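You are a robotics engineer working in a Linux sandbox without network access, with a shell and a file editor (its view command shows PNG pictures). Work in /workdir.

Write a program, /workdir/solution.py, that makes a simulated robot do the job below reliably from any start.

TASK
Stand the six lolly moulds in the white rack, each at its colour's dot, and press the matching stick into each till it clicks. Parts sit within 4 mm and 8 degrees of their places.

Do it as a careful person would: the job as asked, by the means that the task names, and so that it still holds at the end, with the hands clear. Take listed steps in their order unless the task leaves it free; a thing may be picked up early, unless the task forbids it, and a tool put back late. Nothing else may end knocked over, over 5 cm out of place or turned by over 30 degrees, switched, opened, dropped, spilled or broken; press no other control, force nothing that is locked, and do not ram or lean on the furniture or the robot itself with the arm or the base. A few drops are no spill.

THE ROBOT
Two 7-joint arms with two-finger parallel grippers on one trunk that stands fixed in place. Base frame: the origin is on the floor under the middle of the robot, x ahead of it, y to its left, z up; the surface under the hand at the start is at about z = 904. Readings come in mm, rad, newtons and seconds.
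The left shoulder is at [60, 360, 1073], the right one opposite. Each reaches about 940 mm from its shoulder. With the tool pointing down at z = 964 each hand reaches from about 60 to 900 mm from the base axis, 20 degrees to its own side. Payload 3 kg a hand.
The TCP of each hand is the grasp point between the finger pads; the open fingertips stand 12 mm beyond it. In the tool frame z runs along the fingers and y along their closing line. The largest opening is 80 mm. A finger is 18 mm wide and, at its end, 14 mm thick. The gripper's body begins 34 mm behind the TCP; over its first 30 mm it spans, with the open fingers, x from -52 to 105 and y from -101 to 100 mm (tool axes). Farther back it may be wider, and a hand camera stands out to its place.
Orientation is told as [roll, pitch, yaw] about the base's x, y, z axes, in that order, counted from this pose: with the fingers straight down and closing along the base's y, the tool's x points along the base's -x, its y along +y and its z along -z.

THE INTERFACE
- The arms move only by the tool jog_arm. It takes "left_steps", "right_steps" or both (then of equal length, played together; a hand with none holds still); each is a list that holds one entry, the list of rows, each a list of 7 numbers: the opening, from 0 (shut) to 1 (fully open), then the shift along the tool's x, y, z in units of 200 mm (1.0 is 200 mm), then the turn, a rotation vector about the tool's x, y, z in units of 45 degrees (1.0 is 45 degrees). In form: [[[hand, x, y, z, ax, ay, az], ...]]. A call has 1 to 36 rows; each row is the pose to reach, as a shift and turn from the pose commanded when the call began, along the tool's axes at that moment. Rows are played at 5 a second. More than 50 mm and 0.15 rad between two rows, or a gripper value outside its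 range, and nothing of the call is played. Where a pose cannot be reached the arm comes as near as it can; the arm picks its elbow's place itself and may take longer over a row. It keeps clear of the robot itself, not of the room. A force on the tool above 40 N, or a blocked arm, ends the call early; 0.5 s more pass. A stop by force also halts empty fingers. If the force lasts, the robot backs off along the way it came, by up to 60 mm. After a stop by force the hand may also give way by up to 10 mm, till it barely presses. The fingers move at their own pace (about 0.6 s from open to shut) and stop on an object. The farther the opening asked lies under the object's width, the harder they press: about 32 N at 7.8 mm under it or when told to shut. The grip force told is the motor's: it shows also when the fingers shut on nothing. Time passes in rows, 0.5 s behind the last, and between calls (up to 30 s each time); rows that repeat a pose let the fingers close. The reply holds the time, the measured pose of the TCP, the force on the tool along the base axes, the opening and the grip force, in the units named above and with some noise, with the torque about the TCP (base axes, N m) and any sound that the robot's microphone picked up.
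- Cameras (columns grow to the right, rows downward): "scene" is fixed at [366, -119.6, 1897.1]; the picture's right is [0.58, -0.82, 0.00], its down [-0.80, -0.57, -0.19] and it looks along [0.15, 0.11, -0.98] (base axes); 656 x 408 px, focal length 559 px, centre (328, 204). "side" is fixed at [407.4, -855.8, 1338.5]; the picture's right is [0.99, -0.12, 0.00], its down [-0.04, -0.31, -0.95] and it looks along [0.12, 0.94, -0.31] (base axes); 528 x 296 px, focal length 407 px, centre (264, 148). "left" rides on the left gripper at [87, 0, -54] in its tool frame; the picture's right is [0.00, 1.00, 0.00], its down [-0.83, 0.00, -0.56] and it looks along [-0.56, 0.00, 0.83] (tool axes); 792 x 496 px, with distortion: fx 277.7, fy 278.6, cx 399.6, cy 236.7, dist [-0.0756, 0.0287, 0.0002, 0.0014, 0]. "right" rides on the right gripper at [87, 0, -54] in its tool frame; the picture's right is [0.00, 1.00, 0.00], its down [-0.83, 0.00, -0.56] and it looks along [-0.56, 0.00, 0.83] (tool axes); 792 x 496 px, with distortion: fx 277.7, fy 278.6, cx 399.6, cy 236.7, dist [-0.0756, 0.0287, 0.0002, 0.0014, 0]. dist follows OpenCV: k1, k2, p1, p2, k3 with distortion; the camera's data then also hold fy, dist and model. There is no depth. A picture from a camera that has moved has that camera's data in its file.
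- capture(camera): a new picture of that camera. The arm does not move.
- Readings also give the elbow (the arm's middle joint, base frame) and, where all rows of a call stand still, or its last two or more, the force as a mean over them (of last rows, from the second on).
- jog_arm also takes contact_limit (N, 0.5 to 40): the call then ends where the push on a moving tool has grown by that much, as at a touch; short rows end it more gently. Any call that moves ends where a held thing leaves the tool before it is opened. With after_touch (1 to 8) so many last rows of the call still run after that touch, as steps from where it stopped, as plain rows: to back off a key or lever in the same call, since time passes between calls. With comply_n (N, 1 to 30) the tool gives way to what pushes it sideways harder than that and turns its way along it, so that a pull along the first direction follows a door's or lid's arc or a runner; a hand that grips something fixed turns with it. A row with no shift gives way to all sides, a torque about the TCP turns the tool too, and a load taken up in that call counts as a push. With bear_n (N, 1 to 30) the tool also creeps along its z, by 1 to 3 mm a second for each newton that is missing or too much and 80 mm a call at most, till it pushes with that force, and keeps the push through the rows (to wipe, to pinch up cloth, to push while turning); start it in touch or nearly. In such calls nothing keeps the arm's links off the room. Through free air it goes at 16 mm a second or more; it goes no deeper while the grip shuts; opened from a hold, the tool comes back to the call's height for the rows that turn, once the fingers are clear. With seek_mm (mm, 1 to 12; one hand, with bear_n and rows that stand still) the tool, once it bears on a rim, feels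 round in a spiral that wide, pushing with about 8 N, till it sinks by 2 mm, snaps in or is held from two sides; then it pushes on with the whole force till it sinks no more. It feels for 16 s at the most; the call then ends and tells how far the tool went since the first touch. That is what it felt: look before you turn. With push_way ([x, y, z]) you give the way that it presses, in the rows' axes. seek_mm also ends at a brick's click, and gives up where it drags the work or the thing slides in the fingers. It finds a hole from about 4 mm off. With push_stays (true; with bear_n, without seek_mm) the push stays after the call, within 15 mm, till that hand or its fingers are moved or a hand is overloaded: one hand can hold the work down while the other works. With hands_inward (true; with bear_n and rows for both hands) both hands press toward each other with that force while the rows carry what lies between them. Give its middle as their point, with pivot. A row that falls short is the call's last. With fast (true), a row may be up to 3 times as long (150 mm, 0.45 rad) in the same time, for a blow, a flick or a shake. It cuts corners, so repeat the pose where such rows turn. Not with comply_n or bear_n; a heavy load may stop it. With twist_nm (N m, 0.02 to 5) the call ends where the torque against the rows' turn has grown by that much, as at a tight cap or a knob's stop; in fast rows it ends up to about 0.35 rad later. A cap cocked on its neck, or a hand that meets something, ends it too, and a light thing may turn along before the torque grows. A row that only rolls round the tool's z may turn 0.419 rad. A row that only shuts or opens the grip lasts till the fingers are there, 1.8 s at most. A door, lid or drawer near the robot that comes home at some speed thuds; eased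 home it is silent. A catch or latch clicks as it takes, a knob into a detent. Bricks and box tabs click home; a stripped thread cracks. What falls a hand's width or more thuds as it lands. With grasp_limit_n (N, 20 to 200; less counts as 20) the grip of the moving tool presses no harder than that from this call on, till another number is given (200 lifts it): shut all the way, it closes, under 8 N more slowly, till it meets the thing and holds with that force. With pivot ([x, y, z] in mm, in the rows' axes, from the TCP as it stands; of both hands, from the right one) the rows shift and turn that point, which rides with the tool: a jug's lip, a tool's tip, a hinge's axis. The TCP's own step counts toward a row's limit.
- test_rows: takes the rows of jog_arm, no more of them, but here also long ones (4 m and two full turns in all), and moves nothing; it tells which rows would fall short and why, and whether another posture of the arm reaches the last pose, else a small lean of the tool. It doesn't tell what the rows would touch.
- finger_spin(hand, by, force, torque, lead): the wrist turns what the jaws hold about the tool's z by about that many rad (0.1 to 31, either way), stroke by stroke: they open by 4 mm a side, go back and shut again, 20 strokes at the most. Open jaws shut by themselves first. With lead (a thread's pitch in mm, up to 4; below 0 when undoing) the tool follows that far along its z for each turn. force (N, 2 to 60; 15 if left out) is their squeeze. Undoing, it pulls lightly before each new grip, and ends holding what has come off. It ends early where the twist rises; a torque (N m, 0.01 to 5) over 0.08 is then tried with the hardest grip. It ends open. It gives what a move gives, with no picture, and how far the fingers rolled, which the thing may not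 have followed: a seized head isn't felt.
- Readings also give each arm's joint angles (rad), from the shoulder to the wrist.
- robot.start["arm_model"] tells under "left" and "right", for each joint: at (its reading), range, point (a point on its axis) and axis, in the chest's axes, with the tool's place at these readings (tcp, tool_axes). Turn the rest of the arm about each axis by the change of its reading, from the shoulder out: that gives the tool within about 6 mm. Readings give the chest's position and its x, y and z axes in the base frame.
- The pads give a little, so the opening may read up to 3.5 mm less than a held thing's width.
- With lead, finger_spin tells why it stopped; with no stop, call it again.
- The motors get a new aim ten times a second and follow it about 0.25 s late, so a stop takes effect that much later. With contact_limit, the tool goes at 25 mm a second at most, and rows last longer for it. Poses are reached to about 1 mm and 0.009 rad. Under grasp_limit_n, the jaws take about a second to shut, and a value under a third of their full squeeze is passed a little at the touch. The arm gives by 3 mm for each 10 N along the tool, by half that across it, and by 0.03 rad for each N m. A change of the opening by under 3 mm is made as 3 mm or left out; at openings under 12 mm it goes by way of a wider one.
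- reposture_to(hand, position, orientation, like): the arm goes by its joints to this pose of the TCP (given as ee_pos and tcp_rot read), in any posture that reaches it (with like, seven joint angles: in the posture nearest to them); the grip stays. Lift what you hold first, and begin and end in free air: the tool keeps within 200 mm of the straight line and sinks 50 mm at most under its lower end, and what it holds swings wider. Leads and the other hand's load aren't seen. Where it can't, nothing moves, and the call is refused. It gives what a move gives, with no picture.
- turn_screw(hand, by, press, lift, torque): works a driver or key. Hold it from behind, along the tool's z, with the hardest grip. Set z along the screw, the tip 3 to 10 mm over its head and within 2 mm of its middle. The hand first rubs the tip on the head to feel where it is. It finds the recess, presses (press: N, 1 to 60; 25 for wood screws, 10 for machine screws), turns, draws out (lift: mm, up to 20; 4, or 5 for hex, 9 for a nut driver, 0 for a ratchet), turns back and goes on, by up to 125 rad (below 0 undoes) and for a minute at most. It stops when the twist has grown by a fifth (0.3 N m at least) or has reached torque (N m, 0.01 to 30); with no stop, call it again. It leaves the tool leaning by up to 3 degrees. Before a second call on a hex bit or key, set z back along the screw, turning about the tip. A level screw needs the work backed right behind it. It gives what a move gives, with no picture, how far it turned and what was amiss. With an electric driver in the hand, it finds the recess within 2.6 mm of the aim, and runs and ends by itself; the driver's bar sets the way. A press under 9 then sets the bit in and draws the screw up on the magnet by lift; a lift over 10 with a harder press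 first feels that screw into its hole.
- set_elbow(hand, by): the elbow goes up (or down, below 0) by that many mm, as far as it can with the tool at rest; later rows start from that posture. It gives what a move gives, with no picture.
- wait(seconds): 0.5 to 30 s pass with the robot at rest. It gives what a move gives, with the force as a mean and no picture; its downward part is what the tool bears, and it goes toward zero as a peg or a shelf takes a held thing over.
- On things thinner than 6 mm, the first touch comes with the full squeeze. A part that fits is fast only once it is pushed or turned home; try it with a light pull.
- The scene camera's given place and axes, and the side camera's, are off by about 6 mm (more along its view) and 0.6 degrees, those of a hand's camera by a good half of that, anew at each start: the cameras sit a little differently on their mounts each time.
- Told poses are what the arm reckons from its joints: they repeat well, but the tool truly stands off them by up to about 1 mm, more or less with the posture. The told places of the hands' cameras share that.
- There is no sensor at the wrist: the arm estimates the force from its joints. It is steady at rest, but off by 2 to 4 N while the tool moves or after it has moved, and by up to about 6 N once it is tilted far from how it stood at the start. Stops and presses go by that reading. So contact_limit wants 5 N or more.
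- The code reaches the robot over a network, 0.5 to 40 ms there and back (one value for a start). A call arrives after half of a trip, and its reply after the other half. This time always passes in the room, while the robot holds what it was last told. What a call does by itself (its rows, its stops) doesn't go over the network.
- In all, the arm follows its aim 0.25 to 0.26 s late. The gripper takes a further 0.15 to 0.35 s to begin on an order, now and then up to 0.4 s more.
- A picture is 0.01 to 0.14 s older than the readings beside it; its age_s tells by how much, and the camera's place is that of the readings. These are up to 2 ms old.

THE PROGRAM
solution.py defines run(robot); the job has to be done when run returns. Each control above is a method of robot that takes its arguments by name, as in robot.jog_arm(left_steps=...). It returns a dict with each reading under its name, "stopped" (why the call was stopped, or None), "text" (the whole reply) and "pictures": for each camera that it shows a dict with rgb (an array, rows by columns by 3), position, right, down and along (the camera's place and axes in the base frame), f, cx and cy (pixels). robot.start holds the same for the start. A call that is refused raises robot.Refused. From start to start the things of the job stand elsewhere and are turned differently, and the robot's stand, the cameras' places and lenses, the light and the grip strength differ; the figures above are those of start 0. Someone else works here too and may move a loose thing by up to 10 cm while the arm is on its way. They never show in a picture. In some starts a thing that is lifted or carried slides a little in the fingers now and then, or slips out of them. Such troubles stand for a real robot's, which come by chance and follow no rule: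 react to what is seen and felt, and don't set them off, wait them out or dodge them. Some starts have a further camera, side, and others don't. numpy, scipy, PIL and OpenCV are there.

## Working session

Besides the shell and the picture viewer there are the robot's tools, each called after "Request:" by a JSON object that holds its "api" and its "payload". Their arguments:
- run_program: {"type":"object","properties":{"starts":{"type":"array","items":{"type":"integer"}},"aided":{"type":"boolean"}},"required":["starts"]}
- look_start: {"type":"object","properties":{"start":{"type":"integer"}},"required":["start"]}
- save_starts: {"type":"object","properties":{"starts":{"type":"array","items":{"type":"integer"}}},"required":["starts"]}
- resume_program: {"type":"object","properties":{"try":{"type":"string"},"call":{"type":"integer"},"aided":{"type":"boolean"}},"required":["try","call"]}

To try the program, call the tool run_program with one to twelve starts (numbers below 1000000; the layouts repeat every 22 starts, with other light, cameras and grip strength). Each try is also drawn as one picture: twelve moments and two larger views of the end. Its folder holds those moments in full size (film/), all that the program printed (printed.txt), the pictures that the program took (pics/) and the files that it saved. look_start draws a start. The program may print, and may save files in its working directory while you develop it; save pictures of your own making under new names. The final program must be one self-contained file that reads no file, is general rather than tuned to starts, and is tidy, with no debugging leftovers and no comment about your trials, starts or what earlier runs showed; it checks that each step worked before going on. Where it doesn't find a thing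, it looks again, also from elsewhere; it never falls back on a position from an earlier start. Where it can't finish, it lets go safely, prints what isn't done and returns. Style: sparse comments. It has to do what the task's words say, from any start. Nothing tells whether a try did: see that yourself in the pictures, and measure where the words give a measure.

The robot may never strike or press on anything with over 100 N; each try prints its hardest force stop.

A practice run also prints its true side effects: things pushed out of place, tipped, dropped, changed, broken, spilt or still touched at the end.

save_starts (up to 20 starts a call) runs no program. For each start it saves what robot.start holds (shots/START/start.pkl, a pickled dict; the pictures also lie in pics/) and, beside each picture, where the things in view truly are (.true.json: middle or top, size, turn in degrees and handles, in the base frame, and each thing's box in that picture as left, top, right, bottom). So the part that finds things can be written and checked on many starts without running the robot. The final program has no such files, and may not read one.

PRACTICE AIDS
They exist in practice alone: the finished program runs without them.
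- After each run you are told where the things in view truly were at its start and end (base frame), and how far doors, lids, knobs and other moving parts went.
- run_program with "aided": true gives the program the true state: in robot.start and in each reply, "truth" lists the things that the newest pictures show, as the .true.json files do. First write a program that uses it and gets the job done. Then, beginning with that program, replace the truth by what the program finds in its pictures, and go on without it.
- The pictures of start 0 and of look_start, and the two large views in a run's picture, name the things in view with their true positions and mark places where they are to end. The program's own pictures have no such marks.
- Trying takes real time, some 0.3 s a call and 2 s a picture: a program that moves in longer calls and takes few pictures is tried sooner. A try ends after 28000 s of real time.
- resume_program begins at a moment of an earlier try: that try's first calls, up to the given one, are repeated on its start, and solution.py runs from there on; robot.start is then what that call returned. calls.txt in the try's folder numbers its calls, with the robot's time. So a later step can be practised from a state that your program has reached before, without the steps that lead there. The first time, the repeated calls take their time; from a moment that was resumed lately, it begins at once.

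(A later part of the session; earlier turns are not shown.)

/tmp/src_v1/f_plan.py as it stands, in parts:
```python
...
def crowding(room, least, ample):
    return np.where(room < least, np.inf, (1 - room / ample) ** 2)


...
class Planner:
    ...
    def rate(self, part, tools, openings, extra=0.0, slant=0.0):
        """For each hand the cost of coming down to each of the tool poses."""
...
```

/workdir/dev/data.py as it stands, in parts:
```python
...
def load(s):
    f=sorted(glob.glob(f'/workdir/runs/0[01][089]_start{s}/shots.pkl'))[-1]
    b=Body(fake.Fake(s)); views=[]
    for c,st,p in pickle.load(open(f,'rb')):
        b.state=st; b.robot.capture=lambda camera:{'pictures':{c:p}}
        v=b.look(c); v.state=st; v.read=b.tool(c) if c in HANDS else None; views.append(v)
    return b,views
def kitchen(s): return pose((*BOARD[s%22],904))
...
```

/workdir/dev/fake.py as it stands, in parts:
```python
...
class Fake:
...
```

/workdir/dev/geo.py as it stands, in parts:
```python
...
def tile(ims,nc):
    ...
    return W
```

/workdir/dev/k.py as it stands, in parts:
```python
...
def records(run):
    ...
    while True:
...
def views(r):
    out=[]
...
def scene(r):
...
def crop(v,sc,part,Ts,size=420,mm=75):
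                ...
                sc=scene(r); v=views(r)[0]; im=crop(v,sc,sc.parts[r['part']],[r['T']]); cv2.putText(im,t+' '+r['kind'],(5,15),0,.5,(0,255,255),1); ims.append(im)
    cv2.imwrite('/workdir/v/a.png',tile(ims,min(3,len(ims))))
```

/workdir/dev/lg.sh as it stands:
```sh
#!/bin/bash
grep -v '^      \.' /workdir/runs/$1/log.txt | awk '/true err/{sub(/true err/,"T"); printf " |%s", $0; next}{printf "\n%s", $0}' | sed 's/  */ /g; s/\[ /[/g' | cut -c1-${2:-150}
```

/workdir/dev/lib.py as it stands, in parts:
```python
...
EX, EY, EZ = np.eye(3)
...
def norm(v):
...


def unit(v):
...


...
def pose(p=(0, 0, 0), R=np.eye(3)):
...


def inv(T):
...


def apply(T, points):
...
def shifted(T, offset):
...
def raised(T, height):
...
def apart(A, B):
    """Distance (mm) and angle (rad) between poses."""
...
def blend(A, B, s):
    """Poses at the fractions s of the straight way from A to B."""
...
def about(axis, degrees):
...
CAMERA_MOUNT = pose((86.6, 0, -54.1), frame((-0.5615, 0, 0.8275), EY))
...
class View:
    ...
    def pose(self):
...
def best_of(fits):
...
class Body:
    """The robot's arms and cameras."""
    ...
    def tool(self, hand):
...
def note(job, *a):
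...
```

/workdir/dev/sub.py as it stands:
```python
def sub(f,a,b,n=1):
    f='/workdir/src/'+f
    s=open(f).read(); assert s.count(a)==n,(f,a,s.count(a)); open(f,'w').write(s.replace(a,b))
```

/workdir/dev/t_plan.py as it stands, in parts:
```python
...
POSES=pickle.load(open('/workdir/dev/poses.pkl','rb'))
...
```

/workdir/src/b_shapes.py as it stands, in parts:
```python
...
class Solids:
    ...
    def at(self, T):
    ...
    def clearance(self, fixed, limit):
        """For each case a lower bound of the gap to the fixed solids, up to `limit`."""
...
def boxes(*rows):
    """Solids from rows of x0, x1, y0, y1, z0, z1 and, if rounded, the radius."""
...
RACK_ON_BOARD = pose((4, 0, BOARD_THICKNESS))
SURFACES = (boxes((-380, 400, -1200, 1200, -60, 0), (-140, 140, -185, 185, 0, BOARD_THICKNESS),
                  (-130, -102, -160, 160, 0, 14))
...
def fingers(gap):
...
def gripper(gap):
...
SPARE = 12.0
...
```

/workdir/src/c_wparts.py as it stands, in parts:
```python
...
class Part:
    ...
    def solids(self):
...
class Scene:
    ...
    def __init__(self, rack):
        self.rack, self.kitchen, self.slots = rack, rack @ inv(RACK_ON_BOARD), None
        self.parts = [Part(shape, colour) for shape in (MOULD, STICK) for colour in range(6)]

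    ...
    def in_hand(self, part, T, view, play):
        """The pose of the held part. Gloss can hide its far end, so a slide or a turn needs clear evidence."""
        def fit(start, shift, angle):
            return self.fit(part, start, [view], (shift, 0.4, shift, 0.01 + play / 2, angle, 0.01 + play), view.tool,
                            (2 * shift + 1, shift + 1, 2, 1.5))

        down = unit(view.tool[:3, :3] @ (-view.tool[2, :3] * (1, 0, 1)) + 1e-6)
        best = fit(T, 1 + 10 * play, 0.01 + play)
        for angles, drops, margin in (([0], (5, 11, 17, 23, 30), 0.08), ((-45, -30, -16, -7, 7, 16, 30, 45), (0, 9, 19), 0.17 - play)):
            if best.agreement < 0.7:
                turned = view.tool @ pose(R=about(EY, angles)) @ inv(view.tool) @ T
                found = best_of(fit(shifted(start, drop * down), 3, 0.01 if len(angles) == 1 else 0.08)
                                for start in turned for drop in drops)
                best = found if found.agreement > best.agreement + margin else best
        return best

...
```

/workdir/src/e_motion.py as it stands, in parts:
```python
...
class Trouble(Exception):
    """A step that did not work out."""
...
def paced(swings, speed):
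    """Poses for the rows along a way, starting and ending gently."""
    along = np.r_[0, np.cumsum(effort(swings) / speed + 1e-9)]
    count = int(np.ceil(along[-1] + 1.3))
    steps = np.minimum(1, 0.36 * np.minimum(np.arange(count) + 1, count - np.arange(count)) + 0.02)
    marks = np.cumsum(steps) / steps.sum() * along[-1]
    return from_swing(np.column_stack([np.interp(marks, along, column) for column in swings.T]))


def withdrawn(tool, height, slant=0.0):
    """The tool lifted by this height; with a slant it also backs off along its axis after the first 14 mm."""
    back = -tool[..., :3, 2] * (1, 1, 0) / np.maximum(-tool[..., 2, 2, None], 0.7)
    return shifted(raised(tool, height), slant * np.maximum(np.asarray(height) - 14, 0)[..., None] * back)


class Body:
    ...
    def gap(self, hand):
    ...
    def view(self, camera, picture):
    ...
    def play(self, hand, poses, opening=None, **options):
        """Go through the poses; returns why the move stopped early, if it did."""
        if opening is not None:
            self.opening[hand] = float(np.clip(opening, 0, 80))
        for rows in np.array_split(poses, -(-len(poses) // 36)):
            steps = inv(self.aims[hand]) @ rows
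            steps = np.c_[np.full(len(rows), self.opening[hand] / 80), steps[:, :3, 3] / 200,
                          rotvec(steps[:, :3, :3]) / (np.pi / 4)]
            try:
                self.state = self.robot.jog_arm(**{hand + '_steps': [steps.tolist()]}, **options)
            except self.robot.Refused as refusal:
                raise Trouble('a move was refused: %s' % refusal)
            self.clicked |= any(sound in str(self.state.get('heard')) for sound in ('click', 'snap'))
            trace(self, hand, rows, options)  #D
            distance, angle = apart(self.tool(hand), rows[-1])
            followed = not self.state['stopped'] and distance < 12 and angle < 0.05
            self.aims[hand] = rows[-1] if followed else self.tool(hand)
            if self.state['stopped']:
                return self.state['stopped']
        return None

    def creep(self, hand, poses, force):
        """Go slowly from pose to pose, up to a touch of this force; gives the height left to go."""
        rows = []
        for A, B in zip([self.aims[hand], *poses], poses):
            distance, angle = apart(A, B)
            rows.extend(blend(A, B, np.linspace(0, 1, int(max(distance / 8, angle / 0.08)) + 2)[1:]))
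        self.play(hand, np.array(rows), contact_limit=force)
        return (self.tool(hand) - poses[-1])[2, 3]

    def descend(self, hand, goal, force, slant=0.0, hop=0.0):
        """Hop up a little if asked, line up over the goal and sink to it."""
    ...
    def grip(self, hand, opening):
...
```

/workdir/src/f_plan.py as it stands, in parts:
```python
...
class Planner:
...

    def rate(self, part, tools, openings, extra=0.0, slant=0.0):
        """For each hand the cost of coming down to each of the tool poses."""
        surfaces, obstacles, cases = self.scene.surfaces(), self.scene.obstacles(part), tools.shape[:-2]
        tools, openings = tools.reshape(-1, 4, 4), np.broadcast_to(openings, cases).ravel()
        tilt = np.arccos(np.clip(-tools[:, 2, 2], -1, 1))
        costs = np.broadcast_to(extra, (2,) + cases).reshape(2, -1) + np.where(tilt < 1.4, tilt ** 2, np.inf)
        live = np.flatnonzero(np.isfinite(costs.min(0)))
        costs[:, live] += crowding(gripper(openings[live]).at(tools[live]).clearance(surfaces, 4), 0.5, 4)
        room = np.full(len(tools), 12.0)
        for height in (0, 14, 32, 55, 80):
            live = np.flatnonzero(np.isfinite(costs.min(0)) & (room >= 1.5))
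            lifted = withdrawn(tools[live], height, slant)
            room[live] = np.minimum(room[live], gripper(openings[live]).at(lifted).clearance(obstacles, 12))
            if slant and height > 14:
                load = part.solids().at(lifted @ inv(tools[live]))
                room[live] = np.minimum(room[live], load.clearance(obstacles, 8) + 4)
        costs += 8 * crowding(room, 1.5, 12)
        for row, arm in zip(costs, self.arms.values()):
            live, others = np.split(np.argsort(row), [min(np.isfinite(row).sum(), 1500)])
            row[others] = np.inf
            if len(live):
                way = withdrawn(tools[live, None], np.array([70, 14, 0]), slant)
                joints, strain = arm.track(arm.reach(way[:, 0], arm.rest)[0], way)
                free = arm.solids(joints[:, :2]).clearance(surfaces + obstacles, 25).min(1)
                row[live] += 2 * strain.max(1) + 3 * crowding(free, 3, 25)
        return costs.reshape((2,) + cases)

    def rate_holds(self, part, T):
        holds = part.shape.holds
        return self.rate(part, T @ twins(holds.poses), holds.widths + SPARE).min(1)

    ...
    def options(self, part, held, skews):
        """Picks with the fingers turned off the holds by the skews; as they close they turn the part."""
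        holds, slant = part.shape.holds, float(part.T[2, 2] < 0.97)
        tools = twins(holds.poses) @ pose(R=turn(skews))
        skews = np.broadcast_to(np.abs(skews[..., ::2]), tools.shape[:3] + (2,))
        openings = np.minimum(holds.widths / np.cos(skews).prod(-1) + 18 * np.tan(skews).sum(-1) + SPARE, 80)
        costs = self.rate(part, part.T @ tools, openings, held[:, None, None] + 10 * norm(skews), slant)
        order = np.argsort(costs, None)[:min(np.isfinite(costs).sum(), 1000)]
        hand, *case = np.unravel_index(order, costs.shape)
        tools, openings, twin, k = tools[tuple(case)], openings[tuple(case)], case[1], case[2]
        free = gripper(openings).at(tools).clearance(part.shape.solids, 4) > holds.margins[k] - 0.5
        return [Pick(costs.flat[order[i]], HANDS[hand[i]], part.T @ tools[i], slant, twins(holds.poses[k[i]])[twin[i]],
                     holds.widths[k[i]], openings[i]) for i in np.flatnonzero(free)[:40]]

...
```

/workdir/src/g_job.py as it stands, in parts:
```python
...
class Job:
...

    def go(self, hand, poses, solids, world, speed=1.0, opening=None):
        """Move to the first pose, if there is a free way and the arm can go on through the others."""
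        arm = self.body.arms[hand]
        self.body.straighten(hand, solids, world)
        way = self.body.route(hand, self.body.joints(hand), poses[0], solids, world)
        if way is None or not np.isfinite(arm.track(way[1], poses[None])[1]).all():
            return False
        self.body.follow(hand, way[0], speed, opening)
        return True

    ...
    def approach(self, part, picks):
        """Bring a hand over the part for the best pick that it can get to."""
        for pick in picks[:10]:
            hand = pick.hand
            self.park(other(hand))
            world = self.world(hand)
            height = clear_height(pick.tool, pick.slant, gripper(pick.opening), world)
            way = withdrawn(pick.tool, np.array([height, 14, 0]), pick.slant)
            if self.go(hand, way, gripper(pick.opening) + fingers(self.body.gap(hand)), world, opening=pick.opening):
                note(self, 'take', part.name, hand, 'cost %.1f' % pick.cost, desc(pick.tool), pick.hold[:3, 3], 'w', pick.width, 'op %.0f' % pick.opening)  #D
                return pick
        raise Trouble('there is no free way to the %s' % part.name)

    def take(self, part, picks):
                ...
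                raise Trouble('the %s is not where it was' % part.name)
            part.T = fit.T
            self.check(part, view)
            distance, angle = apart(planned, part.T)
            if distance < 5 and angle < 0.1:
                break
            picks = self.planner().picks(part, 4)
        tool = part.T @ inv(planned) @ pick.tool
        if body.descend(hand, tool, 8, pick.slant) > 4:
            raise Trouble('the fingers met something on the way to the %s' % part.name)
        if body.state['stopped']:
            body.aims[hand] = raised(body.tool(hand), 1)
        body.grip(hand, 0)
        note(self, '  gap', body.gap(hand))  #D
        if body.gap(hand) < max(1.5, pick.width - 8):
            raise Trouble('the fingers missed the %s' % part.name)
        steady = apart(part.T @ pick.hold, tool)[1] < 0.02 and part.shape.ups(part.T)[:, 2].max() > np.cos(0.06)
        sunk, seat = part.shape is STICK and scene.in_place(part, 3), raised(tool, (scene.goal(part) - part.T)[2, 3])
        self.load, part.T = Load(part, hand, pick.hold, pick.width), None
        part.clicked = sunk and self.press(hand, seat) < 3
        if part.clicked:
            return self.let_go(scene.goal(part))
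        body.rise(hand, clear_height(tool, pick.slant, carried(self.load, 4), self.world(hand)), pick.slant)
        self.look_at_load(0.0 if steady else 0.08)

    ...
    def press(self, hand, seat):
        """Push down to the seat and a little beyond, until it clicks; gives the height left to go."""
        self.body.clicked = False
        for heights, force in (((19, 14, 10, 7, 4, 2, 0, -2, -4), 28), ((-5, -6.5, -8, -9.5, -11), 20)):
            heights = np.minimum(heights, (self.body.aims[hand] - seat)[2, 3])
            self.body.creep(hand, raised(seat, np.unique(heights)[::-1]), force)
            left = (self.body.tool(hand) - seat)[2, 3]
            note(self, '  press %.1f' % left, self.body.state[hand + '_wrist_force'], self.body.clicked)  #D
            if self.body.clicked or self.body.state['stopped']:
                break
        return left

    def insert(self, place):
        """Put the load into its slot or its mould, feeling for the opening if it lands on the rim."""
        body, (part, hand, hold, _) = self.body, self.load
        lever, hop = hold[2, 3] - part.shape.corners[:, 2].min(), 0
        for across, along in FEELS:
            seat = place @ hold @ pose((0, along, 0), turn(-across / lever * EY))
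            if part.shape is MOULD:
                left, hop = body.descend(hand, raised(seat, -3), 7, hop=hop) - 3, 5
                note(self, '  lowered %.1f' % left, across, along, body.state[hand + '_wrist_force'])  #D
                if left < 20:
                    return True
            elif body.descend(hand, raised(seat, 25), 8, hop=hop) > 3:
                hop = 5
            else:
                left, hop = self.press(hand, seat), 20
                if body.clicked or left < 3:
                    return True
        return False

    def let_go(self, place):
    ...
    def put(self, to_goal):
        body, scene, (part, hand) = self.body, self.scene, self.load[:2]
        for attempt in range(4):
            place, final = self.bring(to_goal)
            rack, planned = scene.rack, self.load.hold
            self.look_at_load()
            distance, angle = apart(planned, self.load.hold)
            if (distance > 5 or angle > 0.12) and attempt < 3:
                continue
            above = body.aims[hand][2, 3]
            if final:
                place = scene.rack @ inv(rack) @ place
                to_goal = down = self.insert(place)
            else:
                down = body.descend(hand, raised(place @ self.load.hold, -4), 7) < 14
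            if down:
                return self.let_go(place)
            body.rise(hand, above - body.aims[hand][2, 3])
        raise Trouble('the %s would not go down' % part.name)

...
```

```bash
cd /workdir && dev/lg.sh 013_start31 150 | awk '$1>=60 && $1<=100'; cat > dev/k2.py <<'E'
"""in-hand overlays: white = fit, green = previous hold"""
from k import *
ims=[]
for a in sys.argv[1:]:
    run,ts=a.split(':'); R=records(run)
    for t in ts.split(','):
        for i,r in enumerate(R):
            if int(r['time'])==int(t) and r['kind'] in('hand','hover'):
                sc=scene(r); v=views(r)[0]; p=sc.parts[r['part']]
                prev=v.tool@inv(r['load'][1]) if r['kind']=='hand' else p.T
                im=crop(v,sc,p,[r['T'],prev],mm=60); cv2.putText(im,run[-2:]+' '+t+' '+r['kind'],(5,15),0,.5,(0,255,255),1); ims.append(im)
cv2.imwrite('/workdir/v/a.png',tile(ims,min(3,len(ims))))
E
cd dev && OMP_NUM_THREADS=1 python3 k2.py 013_start31:92,93,94,95,96,100 013_start29:414,423,425,427
```

```text
61 gap 35.7
63 hand 0.76 205 [5.8 -0.1 1.2 -0.1 4.4 -0.4] | T [-0. 1.8 -0.5] tilt 88/88
71 put stop cost 4.8 tilt 13 yaw 20 [349.3 -55.2 913.6]
71 hand 0.67 205 [0.1 0. 0. 0.1 0.4 -0.1] | T [0.3 1.3 -0.5] tilt 88/88
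85 take orange mould left cost 1.7 tilt 28 yaw 20 [0. -8.5 30. ] w 39.0 op 51
85 hover 0.67 123 [0.7 0.7 -0.2 0.1 -0.4 0.1] | T [2.1 1.6 -0.6] tilt 88/88
89 gap 38.2
90 hand 0.61 146 [0.6 0. -0.9 -0.1 0.1 0. ] | T [0.5 1.1 0. ] tilt 88/88
100 put goal cost 1.3 tilt 60 yaw 180 [654. 87.4 960.5]
100 hand 0.83 136 [6.6 -0. 8.6 0. 16.7 0. ] | T [10.7 0.3 1.1] tilt 17/1
```

View /workdir/v/a.png

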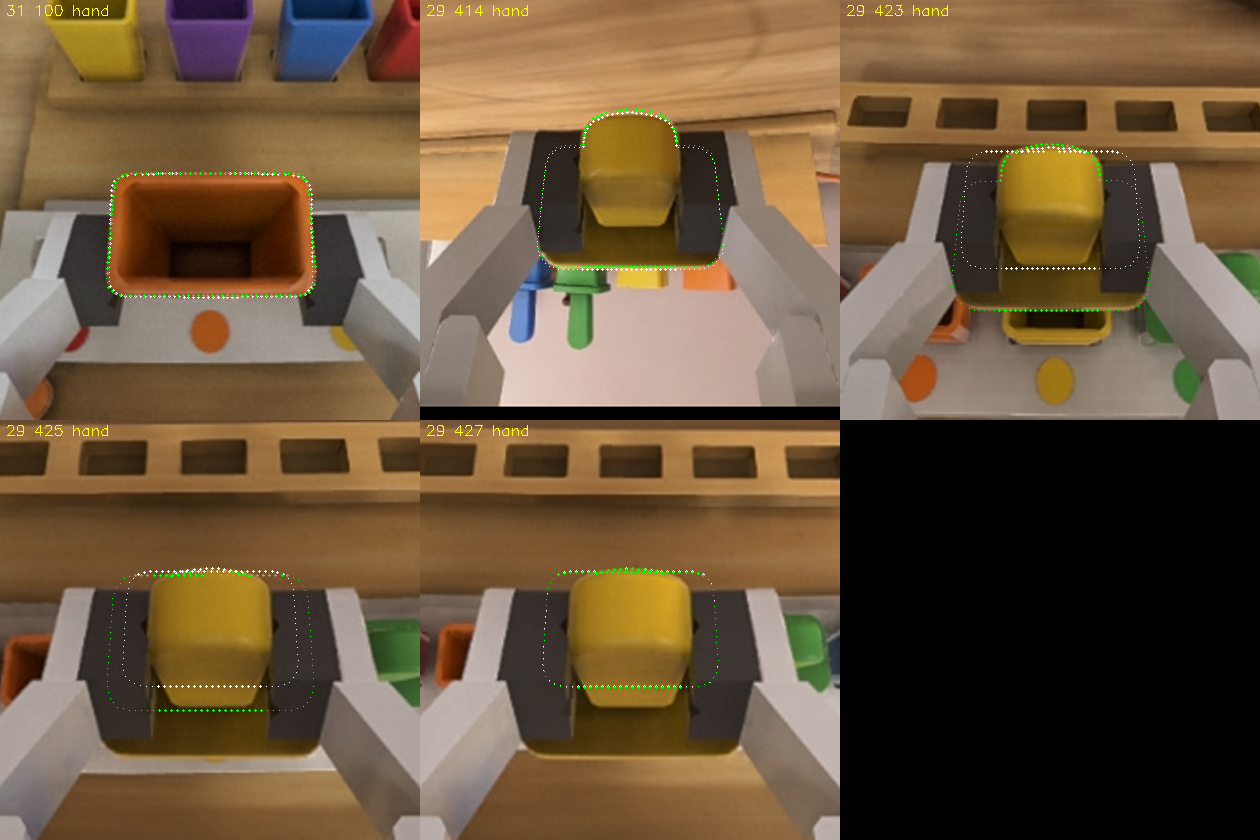

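```bash
cd /workdir/dev && cat > t_slide.py <<'E'
from k import *
np.set_printoptions(linewidth=200,suppress=True,precision=1)
import os
tot=0
for d in sorted(glob.glob('/workdir/runs/01[1-9]_*')):
    if not os.path.exists(d+'/kept.pkl') or not any(d.split('/')[-1].startswith(a) for a in sys.argv[1:]): continue
    R=[r for r in records(d.split('/')[-1]) if r['kind'] in('hand','hover')]
    for a,b in zip(R,R[1:]):
        if b['kind']!='hand' or a['part']!=b['part']: continue
        name=scene(b).parts[b['part']].name
        tool=lambda r: r['views'][0]['told']@inv(CAMERA_MOUNT)
        tb=apply(inv(tool(b)),b['truth'][name]['centre'])
        if a['kind']=='hand':
            ta=apply(inv(tool(a)),a['truth'][name]['centre']); tot+=1
            if norm(tb-ta)>2.5: print(d[-11:],int(b['time']),name,'carry',tb-ta,'g',-tool(a)[2,:3],-tool(b)[2,:3],'at',ta,'tilt est/true %.0f/%s'%(np.degrees(np.arccos(min(1,(tool(b)@inv(b['load'][1]))[2,2]))),b['truth'][name].get('tilt')))
        else:
            ta=inv(b['load'][1])[:3,3]
            if norm(tb-ta)>5: print(d[-11:],int(b['time']),name,'lift ',tb-ta,'g',-tool(b)[2,:3],'at',ta,'tilt est/true %.0f/%s'%(np.degrees(np.arccos(min(1,(tool(b)@inv(b['load'][1]))[2,2]))),b['truth'][name].get('tilt')))
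print(tot)
E
OMP_NUM_THREADS=1 python3 t_slide.py 011 012 013; grep -c "left the tool" ../runs/01[123]*/log.txt | sed 's/.*runs.//; s/.log.txt//' | tr '\n' ' '; python3 -c "
from k import *
print(records('013_start31')[3]['truth']['orange mould'])"
```

```text
011_start10 103 blue mould lift  [ 8.7  1.3 -0.1] g [0. 0. 1.] at [ 0. -0. 30.] tilt est/true 1/0
011_start10 143 blue mould lift  [9.8 1.2 0.5] g [0. 0. 1.] at [ 0. -0. 30.] tilt est/true 0/0
011_start10 182 blue mould lift  [ 7.5  1.1 -0.1] g [0. 0. 1.] at [ 0. -0. 30.] tilt est/true 1/0
011_start10 223 blue mould lift  [ 9.7  0.6 -0.5] g [ 0. -0.  1.] at [ 0. -0. 30.] tilt est/true 1/0
011_start10 262 blue mould lift  [ 8.8  0.9 -0. ] g [0. 0. 1.] at [ 0. -0. 30.] tilt est/true 1/0
011_start10 303 blue mould lift  [8.7 0.8 0.2] g [0. 0. 1.] at [ 0. -0. 30.] tilt est/true 1/0
011_start10 345 blue mould lift  [8.1 1.5 0.9] g [0. 0. 1.] at [ 0. -0. 30.] tilt est/true 0/0
011_start10 387 blue mould lift  [9.9 1.1 0.4] g [0. 0. 1.] at [ 0. -0. 30.] tilt est/true 0/0
011_start10 564 purple mould lift  [11.   1.5 -0.4] g [0. 0. 1.] at [ 0. -0. 30.] tilt est/true 1/0
011_start10 603 purple mould lift  [ 8.9  1.1 -0.1] g [ 0. -0.  1.] at [ 0. -0. 30.] tilt est/true 0/1
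011_start10 642 purple mould lift  [10.3  0.8  0.4] g [0. 0. 1.] at [ 0. -0. 30.] tilt est/true 0/0
011_start10 682 purple mould lift  [11.1  0.7  0.5] g [0. 0. 1.] at [ 0. -0. 30.] tilt est/true 0/0
011_start10 721 purple mould lift  [10.2  1.3 -0.7] g [0. 0. 1.] at [ 0. -0. 30.] tilt est/true 1/0
011_start10 760 purple mould lift  [9.7 0.7 0.4] g [0. 0. 1.] at [ 0. -0. 30.] tilt est/true 1/0
/011_start2 185 yellow mould lift  [-24.1   1.9  35. ] g [0. 0. 1.] at [ 0. -0. 30.] tilt est/true 1/49
/012_start0 177 green mould lift  [-0.9 -0.1 13.6] g [ 0. -0.  1.] at [ 0. -0. 30.] tilt est/true 0/0
012_start10 293 yellow stick carry [-1.8 -1.  -2. ] g [0.1 0.  1. ] [-1.   0.   0.3] at [-29.6   2.6  15.7] tilt est/true 0/3
012_start10 345 orange stick lift  [-4.5 -0.1  2.6] g [-0.8 -0.   0.6] at [15.4 -0.  32.7] tilt est/true 95/101
012_start13 147 orange mould lift  [-4.9 -0.3  3.4] g [0.2 0.2 1. ] at [-3.8 -0.  32.1] tilt est/true 13/14
012_start13 238 yellow mould lift  [ 5.1  0.8 -6.4] g [0.5 0.3 0.8] at [-1.7 -0.  12.9] tilt est/true 33/23
012_start13 295 yellow mould lift  [4.2 1.3 5.2] g [-0.7 -0.   0.7] at [ 8.8 -0.  20.9] tilt est/true 89/88
013_start28 177 green mould carry [0.3 2.8 0.2] g [-0.  0.  1.] [-0. -0.  1.] at [ 1.5 -1.2 28.8] tilt est/true 0/0
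013_start28 330 yellow stick carry [-1.9  2.   0.8] g [0.5 0.  0.9] [-0.9 -0.   0.4] at [-22.2  -0.   13.4] tilt est/true 0/2
013_start28 480 orange stick carry [ 4.9  0.4 -0.2] g [ 0.5 -0.   0.9] [-0.9 -0.   0.3] at [-29.6  -0.4  14.5] tilt est/true 1/3
013_start29 360 green stick carry [ 3.7 -0.3 -2. ] g [0.4 0.  0.9] [-1.  -0.   0.3] at [-30.3  -0.3  15.5] tilt est/true 0/2
013_start29 841 yellow stick carry [-0.8  2.4 -0.3] g [ 0.4 -0.   0.9] [-1.   0.   0.3] at [-30.6  -1.2  15.1] tilt est/true 0/0
013_start31 63 orange mould lift  [ 7.6 -0.7  1.1] g [-0.2  0.   1. ] at [-7.  -0.   6.9] tilt est/true 93/88
013_start36 304 orange stick lift  [-0.5 -0.2 15.6] g [-0.  0.  1.] at [ 0. -0. 28.] tilt est/true 0/1
270
011_start0:0 011_start10:0 011_start13:0 011_start2:2 012_start0:0 012_start10:0 012_start13:2 012_start2:4 013_start25:0 013_start26:0 013_start28:2 013_start29:2 013_start30:0 013_start31:0 013_start34:0 013_start36:0 {'name': 'orange lolly mould', 'centre': [773.0, -225.0, 980.0], 'size': [39.0, 23.0, 80.0], 'yaw': 162.0, 'tilt': 88, 'foot_top_z': [967.0, 993.0]}
```

```bash
cd /workdir/dev && cat > t_hyp.py <<'E'
from k import *
import os
np.set_printoptions(linewidth=200,suppress=True,precision=1)
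out=[]
for d in sorted(glob.glob('/workdir/runs/0*_*')):
    n=d.split('/')[-1]
    if not os.path.exists(d+'/kept.pkl') or not any(n.startswith(a) for a in sys.argv[2:]): continue
    R=[r for r in records(n) if r['kind'] in('hand','hover')]; last=None
    for a,r in zip(R,R[1:]):
        if r['kind']!='hand': continue
        sc=scene(r); v=views(r)[0]; p=sc.parts[r['part']]; T=v.tool@inv(r['load'][1]); true=r['truth'][p.name]['centre']
        Rm=sc.rack[:3,:3]
        if np.abs(Rm@Rm.T-np.eye(3)).max()>1e-3: continue
        def fit(start,shift,angle,play=0): return sc.fit(p,start,[v],(shift,.4,shift,.01+play/2,angle,.01+play),v.tool,(2*shift+1,shift+1,2,1.5))
        down=unit(v.tool[:3,:3]@(-v.tool[2,:3]*(1,0,1))+1e-6)
        f0=fit(T,1,.01); row=dict(run=n,t=int(r['time']),name=p.name,lift=a['kind']=='hover',last=last,f0=(f0.agreement,f0.seen,norm(f0.T[:3,3]-true)),endon=np.degrees(np.arccos(abs(unit(v.pose[:3,3]-T[:3,3])@T[:3,2]))))
        if f0.agreement<.72:
            f1=best_of(fit(shifted(T,dr*down),3,.01) for dr in (5,11,17,23,30))
            f2=best_of(fit(shifted(s,dr*down),3,.08) for s in v.tool@pose(R=about(EY,(-45,-30,-16,-7,7,16,30,45)))@inv(v.tool)@T for dr in (0,9,19))
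            for k,f in(('f1',f1),('f2',f2)): row[k]=(f.agreement,f.seen,norm(f.T[:3,3]-true))
        last=f0.agreement; out.append(row)
pickle.dump(out,open(sys.argv[1],'wb'))
E
(OMP_NUM_THREADS=1 python3 t_hyp.py /tmp/h1.pkl 012 013_start2 & OMP_NUM_THREADS=1 python3 t_hyp.py /tmp/h2.pkl 013_start3; wait); python3 - <<'E'
import pickle,numpy as np
o=pickle.load(open('/tmp/h1.pkl','rb'))+pickle.load(open('/tmp/h2.pkl','rb')); print(len(o))
f=lambda x:'%.2f/%d/%.1f'%x
for r in o:
    if 'f1' in r and (max(r['f1'][0],r['f2'][0])>r['f0'][0]+.07 or r['f0'][2]>4.5 or r['f0'][0]<.42): print(r['run'][-8:],r['t'],r['name'],'lift' if r['lift'] else 'last %.2f'%r['last'],'eo %.0f'%r['endon'],f(r['f0']),f(r['f1']),f(r['f2']))
E
```

```text
329
2_start0 159 green mould last 0.80 eo 46 0.65/170/1.0 0.68/171/1.5 0.74/168/2.6
2_start0 177 green mould lift eo 46 0.38/134/13.5 0.73/114/2.7 0.74/114/2.4
2_start0 263 yellow mould lift eo 46 0.66/134/0.5 0.72/132/1.1 0.73/131/1.1
_start10 83 yellow mould last 0.71 eo 61 0.48/172/1.1 0.43/159/8.2 0.59/170/1.2
_start10 155 orange mould lift eo 45 0.57/131/2.9 0.56/129/3.7 0.71/131/2.7
_start10 287 yellow stick lift eo 17 0.49/34/3.2 0.51/33/4.8 0.61/32/2.8
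_start10 293 yellow stick last 0.49 eo 15 0.45/19/2.6 0.36/19/5.7 0.59/15/7.7
_start10 320 green stick lift eo 15 0.59/35/2.3 0.62/35/3.5 0.76/35/1.3
_start13 147 orange mould lift eo 62 0.49/152/5.8 0.72/146/0.8 0.73/146/0.8
_start13 238 yellow mould lift eo 67 0.20/108/8.2 0.51/95/4.6 0.79/86/0.7
_start13 295 yellow mould lift eo 88 0.46/150/6.8 0.45/150/6.8 0.61/136/1.0
2_start2 252 orange mould lift eo 46 0.49/142/3.2 0.50/146/1.9 0.73/139/1.6
_start25 123 blue mould lift eo 46 0.57/148/1.5 0.67/145/4.3 0.60/146/3.2
_start25 151 red mould lift eo 62 0.56/149/2.0 0.56/149/2.2 0.67/117/1.6
_start25 223 green mould last 0.79 eo 50 0.69/185/1.7 0.75/185/1.9 0.79/185/2.3
_start25 268 blue stick last 0.74 eo 47 0.57/72/1.7 0.63/73/3.2 0.70/72/3.3
_start25 390 orange stick last 0.62 eo 14 0.43/22/2.1 0.37/20/3.7 0.60/16/10.6
_start26 383 green stick last 0.72 eo 48 0.66/75/2.5 0.71/73/3.4 0.75/72/3.4
_start26 515 orange stick lift eo 17 0.53/36/1.5 0.57/37/2.8 0.75/34/1.7
_start26 522 orange stick last 0.53 eo 14 0.49/21/2.6 0.37/21/3.0 0.60/17/7.0
_start26 543 red stick lift eo 17 0.61/36/1.1 0.64/36/2.1 0.76/35/1.9
_start26 550 red stick last 0.61 eo 17 0.54/23/1.0 0.44/22/4.2 0.66/18/5.9
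_start28 121 yellow mould lift eo 34 0.63/112/1.3 0.70/108/4.8 0.71/111/3.6
_start28 322 yellow stick lift eo 19 0.44/40/2.0 0.44/41/1.7 0.74/31/1.7
_start28 450 orange stick lift eo 41 0.64/60/0.5 0.64/59/1.6 0.74/56/1.6
_start28 457 orange stick last 0.64 eo 41 0.70/61/1.4 0.72/61/2.5 0.80/54/1.6
_start28 472 orange stick lift eo 16 0.46/31/2.2 0.48/32/4.1 0.65/30/1.7
_start28 480 orange stick last 0.46 eo 14 0.03/18/4.3 0.45/17/8.5 0.42/25/7.0
_start28 481 orange stick last 0.03 eo 15 0.43/19/8.2 0.42/17/12.5 0.42/16/7.5
_start29 72 green stick lift eo 87 0.62/163/1.1 0.64/162/0.7 0.73/168/0.7
_start29 116 purple mould lift eo 21 0.56/98/0.3 0.59/94/2.3 0.67/92/4.1
_start29 166 orange mould lift eo 44 0.27/139/3.3 0.44/140/3.3 0.65/133/1.5
_start29 237 yellow mould lift eo 59 0.44/130/2.8 0.46/124/5.3 0.82/110/1.3
_start29 352 green stick lift eo 14 0.55/35/1.4 0.61/35/2.9 0.74/33/1.4
_start29 360 green stick last 0.55 eo 11 0.39/20/3.3 0.41/17/7.6 0.43/33/9.6
_start29 414 yellow stick lift eo 14 0.40/34/1.0 0.41/34/1.1 0.53/33/1.9
_start29 423 yellow stick last 0.40 eo 13 0.38/20/0.8 0.31/19/4.7 0.56/18/12.7
_start29 425 yellow stick last 0.38 eo 6 0.33/43/12.5 0.50/27/32.9 0.54/35/6.8
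_start29 427 yellow stick last 0.33 eo 7 0.48/29/33.4 0.51/25/49.6 0.46/22/41.9
_start29 587 red stick lift eo 15 0.57/38/1.7 0.58/38/2.5 0.74/38/1.6
_start29 759 red stick lift eo 15 0.59/38/0.7 0.60/39/1.8 0.74/37/1.0
_start29 830 yellow stick lift eo 17 0.38/37/1.4 0.38/36/1.6 0.50/34/2.2
_start29 841 yellow stick last 0.38 eo 16 0.44/23/1.3 0.36/23/3.7 0.58/18/5.7
_start29 891 orange stick lift eo 14 0.60/34/1.3 0.61/36/2.2 0.71/34/1.3
_start31 63 orange mould lift eo 49 0.43/196/4.8 0.48/185/8.2 0.77/206/1.6
_start31 90 orange mould lift eo 6 0.60/146/1.3 0.54/136/4.7 0.72/132/11.1
_start31 100 orange mould last 0.60 eo 5 0.64/146/0.4 0.56/127/5.6 0.83/136/10.7
_start31 206 yellow mould lift eo 33 0.53/120/1.5 0.60/119/2.3 0.66/113/6.1
_start31 225 purple mould lift eo 45 0.57/140/1.9 0.63/137/4.0 0.66/135/4.1
_start31 267 red mould lift eo 33 0.69/151/2.7 0.75/147/4.6 0.77/145/5.7
_start31 418 yellow stick lift eo 17 0.59/37/1.8 0.61/37/3.0 0.76/36/2.4
_start31 477 green stick lift eo 16 0.53/35/1.3 0.52/36/2.1 0.66/34/2.5
_start31 484 green stick last 0.53 eo 16 0.50/21/2.3 0.44/20/6.3 0.64/16/5.2
_start31 541 red stick lift eo 88 0.47/146/3.6 0.54/145/5.7 0.75/163/1.4
_start34 306 yellow stick last 0.65 eo 88 0.62/106/1.4 0.65/102/2.5 0.72/103/2.1
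_start34 344 yellow stick lift eo 17 0.43/35/1.0 0.44/33/2.9 0.68/32/2.9
_start34 353 yellow stick last 0.43 eo 14 0.52/19/2.2 0.39/16/2.9 0.62/15/7.4
_start36 102 yellow mould lift eo 33 0.54/117/0.4 0.63/114/2.3 0.63/115/1.9
_start36 304 orange stick lift eo 46 0.10/72/15.2 0.81/71/1.1 0.80/70/1.1
_start36 325 green stick lift eo 88 0.52/134/2.4 0.59/131/3.2 0.64/133/5.0
```

```bash
cd /workdir && python3 - <<'E'
import sys; sys.path.insert(0,'dev')
from sub import sub
sub('b_shapes.py',"boxes((-380, 400, -1200, 1200, -60, 0)","boxes((-600, 400, -1200, 1200, -60, 0)")
sub('c_wparts.py','''        """The pose of the held part. Gloss can hide its far end, so a slide or a turn needs clear evidence."""''',
'''        """The pose of the held part. A slide or a turn needs clear evidence, above all if the part is seen end-on."""''')
sub('c_wparts.py',"""        for angles, drops, margin in (([0], (5, 11, 17, 23, 30), 0.08), ((-45, -30, -16, -7, 7, 16, 30, 45), (0, 9, 19), 0.17 - play)):
            if best.agreement < 0.7:
""","""        end_on = abs(unit(view.pose[:3, 3] - T[:3, 3]) @ T[:3, 2]) > 0.9
        for angles, drops, margin, doubt in (([0], (5, 11, 17, 23, 30), 0.1, 0.7),
                                             ((-45, -30, -16, -7, 7, 16, 30, 45), (0, 9, 19), 0.17 - play, 0.5 + 2.5 * play)):
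            if best.agreement < (0.28 if end_on else doubt):
""")
sub('c_wparts.py',"""        self.parts = [Part(shape""","""        self.snags = []     # tool poses at which something went wrong
        self.parts = [Part(shape""")
sub('e_motion.py',"count = int(np.ceil(along[-1] + 1.3))","count = int(np.ceil(along[-1] + 1.8))")
sub('e_motion.py','''def withdrawn(''','''def subdivided(start, poses, length, angle):
    rows = []
    for A, B in zip([start, *poses], poses):
        rows.extend(blend(A, B, np.linspace(0, 1, int(max(np.divide(apart(A, B), (length, angle)))) + 2)[1:]))
    return np.array(rows)


def withdrawn(''')
sub('e_motion.py',"""        for rows in np.array_split(poses, -(-len(poses) // 36)):""","""        poses = subdivided(self.aims[hand], poses, 49, 0.147)
        for rows in np.array_split(poses, -(-len(poses) // 36)):""")
sub('e_motion.py',"""        rows = []
        for A, B in zip([self.aims[hand], *poses], poses):
            distance, angle = apart(A, B)
            rows.extend(blend(A, B, np.linspace(0, 1, int(max(distance / 8, angle / 0.08)) + 2)[1:]))
        self.play(hand, np.array(rows), contact_limit=force)
""","""        self.play(hand, subdivided(self.aims[hand], poses, 8, 0.08), contact_limit=force)
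""")
sub('f_plan.py','''    def rate(self, part, tools, openings, extra=0.0, slant=0.0):
        """For each hand the cost of coming down to each of the tool poses."""''','''    def rate(self, part, tools, openings, extra=0.0, slant=0.0, T=None):
        """For each hand the cost of coming down to each of the tool poses, with the part at T if given."""''')
sub('f_plan.py',"""        live = np.flatnonzero(np.isfinite(costs.min(0)))
        costs[:, live] += crowding(gripper""","""        for snag in self.scene.snags:
            costs += 2.5 * (norm(tools[:, :3, 3] - snag[:3, 3]) < 20) * ((tools * snag)[:, :3, :3].sum((1, 2)) > 2.88)
        live = np.flatnonzero(np.isfinite(costs.min(0)))
        costs[:, live] += crowding(gripper""")
sub('f_plan.py',"""        costs += 8 * crowding(room, 1.5, 12)
""","""        costs += 8 * crowding(room, 1.5, 12)
        if T is not None:
            live = np.flatnonzero(np.isfinite(costs.min(0)))
            passing = fingers(openings[live, None]).at(withdrawn(tools[live, None], np.array([7, 14, 24]), slant))
            costs[:, live] += 2 * crowding(passing.clearance(part.shape.solids.at(T), 3.5).min(1), 0.5, 3.5)
""")
sub('f_plan.py',"holds.widths + SPARE).min(1)","holds.widths + SPARE, T=T).min(1)")
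sub('f_plan.py',"10 * norm(skews), slant)","10 * norm(skews), slant, part.T)")
sub('g_job.py',"""            if self.go(hand, way, gripper(pick.opening) + fingers(self.body.gap(hand)), world, opening=pick.opening):
""","""            with self.risking(pick.tool):
                arrived = self.go(hand, way, gripper(pick.opening) + fingers(self.body.gap(hand)), world, opening=pick.opening)
            if arrived:
""")
sub('g_job.py',"""    def go(self,""",'''    @contextlib.contextmanager
    def risking(self, tool):
        """If this goes wrong, later plans shun the tool pose."""
        self.scene.snags.append(tool)
        yield
        self.scene.snags.pop()

    def go(self,''')
sub('g_job.py',"""        if body.descend(hand, tool, 8, pick.slant) > 4:
            raise Trouble('the fingers met something on the way to the %s' % part.name)
        if body.state['stopped']:
            body.aims[hand] = raised(body.tool(hand), 1)
        body.grip(hand, 0)
        note(self, '  gap', body.gap(hand))  #D
        if body.gap(hand) < max(1.5, pick.width - 8):
            raise Trouble('the fingers missed the %s' % part.name)
""","""        with self.risking(tool):
            if body.descend(hand, tool, 8, pick.slant) > 4:
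                raise Trouble('the fingers met something on the way to the %s' % part.name)
            if body.state['stopped']:
                body.aims[hand] = raised(body.tool(hand), 1)
            body.grip(hand, 0)
            note(self, '  gap', body.gap(hand))  #D
            if body.gap(hand) < max(1.5, pick.width - 8):
                raise Trouble('the fingers missed the %s' % part.name)
""")
sub('g_job.py',"((-5, -6.5, -8, -9.5, -11), 20)):","((-5, -6.5, -8, -10, -12, -14, -16), 20)):")
sub('g_job.py',"""                left, hop = body.descend(hand, raised(seat, -3), 7, hop=hop) - 3, 5""","""                left, hop = body.descend(hand, raised(seat, -12), 7, hop=hop) - 12, 5""")
sub('g_job.py',"""                if left < 20:
                    return True
""","""                if left < 20:
                    return left > -9
""")
sub('g_job.py',"""                if body.clicked or left < 3:
                    return True
        return False
""","""                if body.clicked or left < 3:
                    return body.clicked or left > -9
        return False
""")
sub('g_job.py',"""                to_goal = down = self.insert(place)
""","""                to_goal = down = self.insert(place)
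                scene.snags += [place @ self.load.hold] * (not down)
""")
E
bash dev/build.sh; cd dev; (OMP_NUM_THREADS=1 python3 t_plan.py 0 1 2 3 4 5 6 7 8 9 10 > /tmp/p1.txt 2>&1 & OMP_NUM_THREADS=1 python3 t_plan.py 11 12 13 14 15 16 17 18 19 20 21 > /tmp/p2.txt 2>&1; wait); cat /tmp/p1.txt /tmp/p2.txt | cut -c1-170
```

```text
0 yellow mould 8 l tilt 14 yaw -166 [  0   8 -28] w39  cl 12 | 8 l tilt 14 yaw -166 [  0   8 -28] w39  cl 12
0 red stick 13 l tilt 11 yaw -165 [ 0 22  5] w4 [-1 -4] cl 10 | 14 r tilt 9 yaw 8 [ 0 22  5] w4 [6 8] cl 9
0 orange stick 14 r tilt 14 yaw 90 [  0   3 -36] w11 [ 1 -1] cl 2 | 15 l tilt 20 yaw -3 [ 0 22  5] w4 [ 4 -7] cl 4
1 orange mould 11 r tilt 6 yaw -96 [0 8 5] w39 [ 5 -3] cl 9 | 11 r tilt 4 yaw -95 [0 8 5] w39 [4 1] cl 6
1 yellow mould STUCK | STUCK
1 orange stick 18 r tilt 40 yaw -115 [24 18  5] w4 [42 -6] cl 9 | 18 r tilt 74 yaw 137 [24 18  5] w4 [-17  34] cl 12
2 red stick 13 r tilt 19 yaw 4 [-12  22   5] w4  cl 9 | 16 r tilt 8 yaw -4 [ 0 22  5] w4 [ 9 -6] cl 9
2 orange stick 14 r tilt 5 yaw 53 [ 0 22  5] w4 [  3 -10] cl 4 | 15 r tilt 15 yaw 55 [ 0 22  5] w4 [1 0] cl 2
2 green stick 9 r tilt 12 yaw -4 [ 0 20  5] w4  cl 12 | 9 l tilt 12 yaw -4 [ 0 20  5] w4  cl 9
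4 orange mould 9 r tilt 19 yaw 114 [  0   8 -28] w39 [1 0] cl 10 | 9 r tilt 16 yaw 112 [  0   8 -28] w39 [2 0] cl 10
4 yellow mould 9 l tilt 15 yaw -161 [  0   8 -28] w39 [-1 -2] cl 11 | 9 l tilt 14 yaw -162 [  0   8 -28] w39  cl 9
4 red stick 13 r tilt 17 yaw -12 [12 20  5] w4 [-3 -3] cl 11 | 16 l tilt 12 yaw 1 [ 0 22  5] w4 [-17   3] cl 8
5 orange mould 10 r tilt 23 yaw 71 [12  0  5] w23 [24 -1] cl 10 | 11 r tilt 19 yaw -103 [ 12   0 -12] w23 [ 18 -16] cl 9
5 yellow mould STUCK | STUCK
5 red stick 12 r tilt 13 yaw 178 [ 0 20  5] w4  cl 12 | 14 r tilt 14 yaw -3 [ 0 20  5] w4 [2 0] cl 8
5 orange stick 8 r tilt 18 yaw -142 [  0   3 -36] w11  cl 10 | 9 r tilt 18 yaw -142 [  0   3 -36] w11  cl 10
6 orange stick 13 l tilt 12 yaw 30 [-12  20   5] w4 [-2 -1] cl 3 | 14 l tilt 13 yaw 28 [-12  20   5] w4  cl 2
6 green stick 12 l tilt 4 yaw -166 [ 0 22  5] w4 [0 9] cl 7 | 12 l tilt 4 yaw 10 [ 0 22  5] w4 [ 3 -9] cl 7
7 yellow mould 10 r tilt 27 yaw 101 [12  0  5] w23 [13 23] cl 10 | 15 r tilt 37 yaw 90 [ 0  0 30] w23 [19 25] cl 7
7 red stick 8 | 9 l tilt 21 yaw 176 [ 0  7 27] w18 [ 2 -3] cl 7
7 orange stick 13 r tilt 3 yaw 83 [  0   3 -22] w11  cl 3 | 15 r tilt 2 yaw 88 [  0   3 -22] w11 [-4  0] cl 2
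7 yellow stick 8 r tilt 12 yaw -37 [ 0 20  5] w4  cl 12 | 8 r tilt 12 yaw -37 [ 0 20  5] w4  cl 12
7 green stick 9 r tilt 14 yaw -7 [12 22  5] w4 [-1  0] cl 10 | 11 l tilt 13 yaw 0 [ 0 20  5] w4 [-8  0] cl 9
8 orange stick 13 r tilt 25 yaw 46 [12 22  5] w4 [-15   7] cl 7 | 13 l tilt 20 yaw 41 [12 22  5] w4 [-11   3] cl 6
9 orange mould 13 r tilt 13 yaw 75 [0 8 5] w39 [33 -6] cl 7 | 15 r tilt 2 yaw 76 [  0   8 -12] w39 [33  0] cl 7
9 red stick 12 r tilt 12 yaw -13 [12 20  5] w4  cl 9 | 14 r tilt 9 yaw -9 [ 0 22  5] w4 [-4  3] cl 7
9 orange stick 11 r tilt 5 yaw 49 [ 0 22  5] w4 [4 7] cl 7 | 16 r tilt 10 yaw 21 [-12  22   5] w4 [31 12] cl 7
9 green stick 10 r tilt 36 yaw 33 [24 18  5] w4  cl 12 | 11 r tilt 36 yaw 33 [24 18  5] w4  cl 12
10 orange stick 11 r tilt 39 yaw -166 [  0   3 -36] w11 [ 3 -4] cl 8 | 11 r tilt 50 yaw -166 [  0   3 -36] w11 [ 4 -1] cl 10
11 yellow mould STUCK | 19 r tilt 27 yaw -147 [  0   8 -12] w39 [-34  10] cl 3
11 purple mould 8 r tilt 18 yaw -166 [  0   8 -28] w39  cl 11 | 8 r tilt 18 yaw -166 [  0   8 -28] w39  cl 11
12 orange mould 9 r tilt 16 yaw -99 [ 12   0 -12] w23 [ 12 -10] cl 9 | 10 r tilt 22 yaw -91 [ 12   0 -12] w23 [  5 -17] cl 9
12 orange stick 15 r tilt 39 yaw 142 [  0   0 -38] w3  cl 12 | 16 r tilt 27 yaw -37 [  0   0 -38] w3 [-1 -1] cl 11
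12 yellow stick 4 | 13 l tilt 55 yaw -171 [24 18  5] w4 [0 5] cl 12
Traceback (most recent call last):
  File "/workdir/dev/t_plan.py", line 13, in <module>
    b=Body(fake.Fake(s)); sc0=scene(s)
                              ~~~~~^^^
  File "/workdir/dev/t_plan.py", line 7, in scene
    for p in sc.parts: p.T=POSES[s,p.shape.name,COLOURS[p.colour]].copy()
                           ~~~~~^^^^^^^^^^^^^^^^^^^^^^^^^^^^^^^^^^
KeyError: (13, 'mould', 'red')
```

```bash
cd /workdir/dev; OMP_NUM_THREADS=1 python3 t_plan.py 14 15 16 17 18 19 20 21 2>&1 | cut -c1-150 | grep -v "^.. [a-z]* [a-z]* \(8\|9\|1[0-3]\) .*| \(8\|9\|1[0-4]\) "; cat data.py | head -40; python3 - <<'E'
from t_plan import *
for s,k,c in ((1,'mould','yellow'),(5,'mould','yellow'),(11,'mould','yellow'),(17,'stick','orange'),(17,'mould','yellow'),(1,'stick','orange')):
    T=POSES[s,k,c]; K=kitchen(s); print(s,k,c,'board',K[:2,3],'rel',T[:3,3]-K[:3,3],'z',np.round(T[:3,2],2).tolist(),'x',np.round(T[:3,0],2).tolist())
b=Body(fake.Fake(1)); print(b.arms['left'].low.tolist(),b.arms['left'].high.tolist())
E
ls ../runs/0*_start1 ../runs/0*_start5 -d; ls ../runs/009_start1/pics | head -30 | tr '\n' ' '
```

```text
16 yellow mould 7 | 9 l tilt 23 yaw 85 [12  0  5] w23 [ 6 -8] cl 9
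16 purple mould 5 | 8 l tilt 15 yaw -176 [  0   8 -28] w39  cl 12
16 red stick 14 r tilt 12 yaw 13 [ 0 20  5] w4  cl 6 | 14 r tilt 12 yaw 13 [ 0 20  5] w4  cl 6
17 yellow mould 18 l tilt 2 yaw 157 [  0   8 -12] w39 [32 -4] cl 7 | 18 l tilt 2 yaw 156 [  0   8 -12] w39 [33  0] cl 6
17 orange stick STUCK | STUCK
18 red stick 14 l tilt 14 yaw 6 [-12  22   5] w4 [10 -6] cl 11 | 15 l tilt 4 yaw 11 [ 0 22  5] w4 [ 7 -9] cl 7
19 yellow mould 14 r tilt 57 yaw -101 [ 0  8 21] w39 [ 0 -9] cl 2 | 18 r tilt 39 yaw 78 [ 0  8 21] w39 [ 1 13] cl 2
21 yellow stick 4 | 11 l tilt 39 yaw -59 [ 24 -18   5] w4  cl 12
import sys,glob,json,pickle,time; sys.path.insert(0,'/workdir/dev')
from lib import *
from geo import BOARD,start,tile
import fake
LAY=[s for s in range(22) if s!=13]
def truth(s):
    T={}
    for f in sorted(glob.glob(f'/workdir/shots/{s}/pics/*.true.json')):
        d=json.load(open(f)); d=d if isinstance(d,list) else d.get('things',d)
        for t in d:
            w=t['name'].split()
            if w[0] in COLOURS: T[(w[-1],w[0])]=t
    return T
def load(s):
    f=sorted(glob.glob(f'/workdir/runs/0[01][089]_start{s}/shots.pkl'))[-1]
    b=Body(fake.Fake(s)); views=[]
    for c,st,p in pickle.load(open(f,'rb')):
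        b.state=st; b.robot.capture=lambda camera:{'pictures':{c:p}}
        v=b.look(c); v.state=st; v.read=b.tool(c) if c in HANDS else None; views.append(v)
    return b,views
def kitchen(s): return pose((*BOARD[s%22],904))
def wire(im,view,S,col,k=1,o=(0,0)):
    for T,h,r in zip(S.T,S.half,S.radius):
        c=np.array(list(itertools.product((-1,1),repeat=3)))*h
        P=apply(T,(c[:,None]+unit(np.random.default_rng(0).normal(size=(200,3)))*r).reshape(-1,3))
        if (view.local(P)[:,2]<10).any(): continue
        cv2.polylines(im,[cv2.convexHull(np.round((view.project(P)-o+.5)*k-.5).astype(np.int32))],True,col,1)
1 mould yellow board [650. -95.] rel [180. 209.  10.] z [0.68, 0.73, 0.02] x [-0.73, 0.68, -0.02]
5 mould yellow board [ 700. -145.] rel [178. 223.  10.] z [0.49, 0.87, 0.02] x [-0.87, 0.49, 0.06]
11 mould yellow board [650. -95.] rel [186. 152.  10.] z [1.0, -0.03, 0.06] x [0.03, 1.0, 0.06]
17 stick orange board [650.   5.] rel [-23. 216.  15.] z [0.92, -0.32, -0.2] x [0.33, 0.94, 0.03]
17 mould yellow board [650.   5.] rel [183. 173.  10.] z [0.99, 0.15, 0.03] x [-0.15, 0.99, 0.03]
1 stick orange board [650. -95.] rel [-112.  216.   23.] z [-0.88, -0.33, -0.35] x [-0.32, -0.13, 0.94]
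[-2.86234, -1.72788, -2.86234, 0.10472, -2.86234, -0.57596, -3.64774] [2.86234, 1.72788, 2.86234, 3.03687, 2.86234, 3.12414, 2.07694]
../runs/007_start5
../runs/008_start1
../runs/008_start5ls: cannot access '../runs/009_start1/pics': No such file or directory
```

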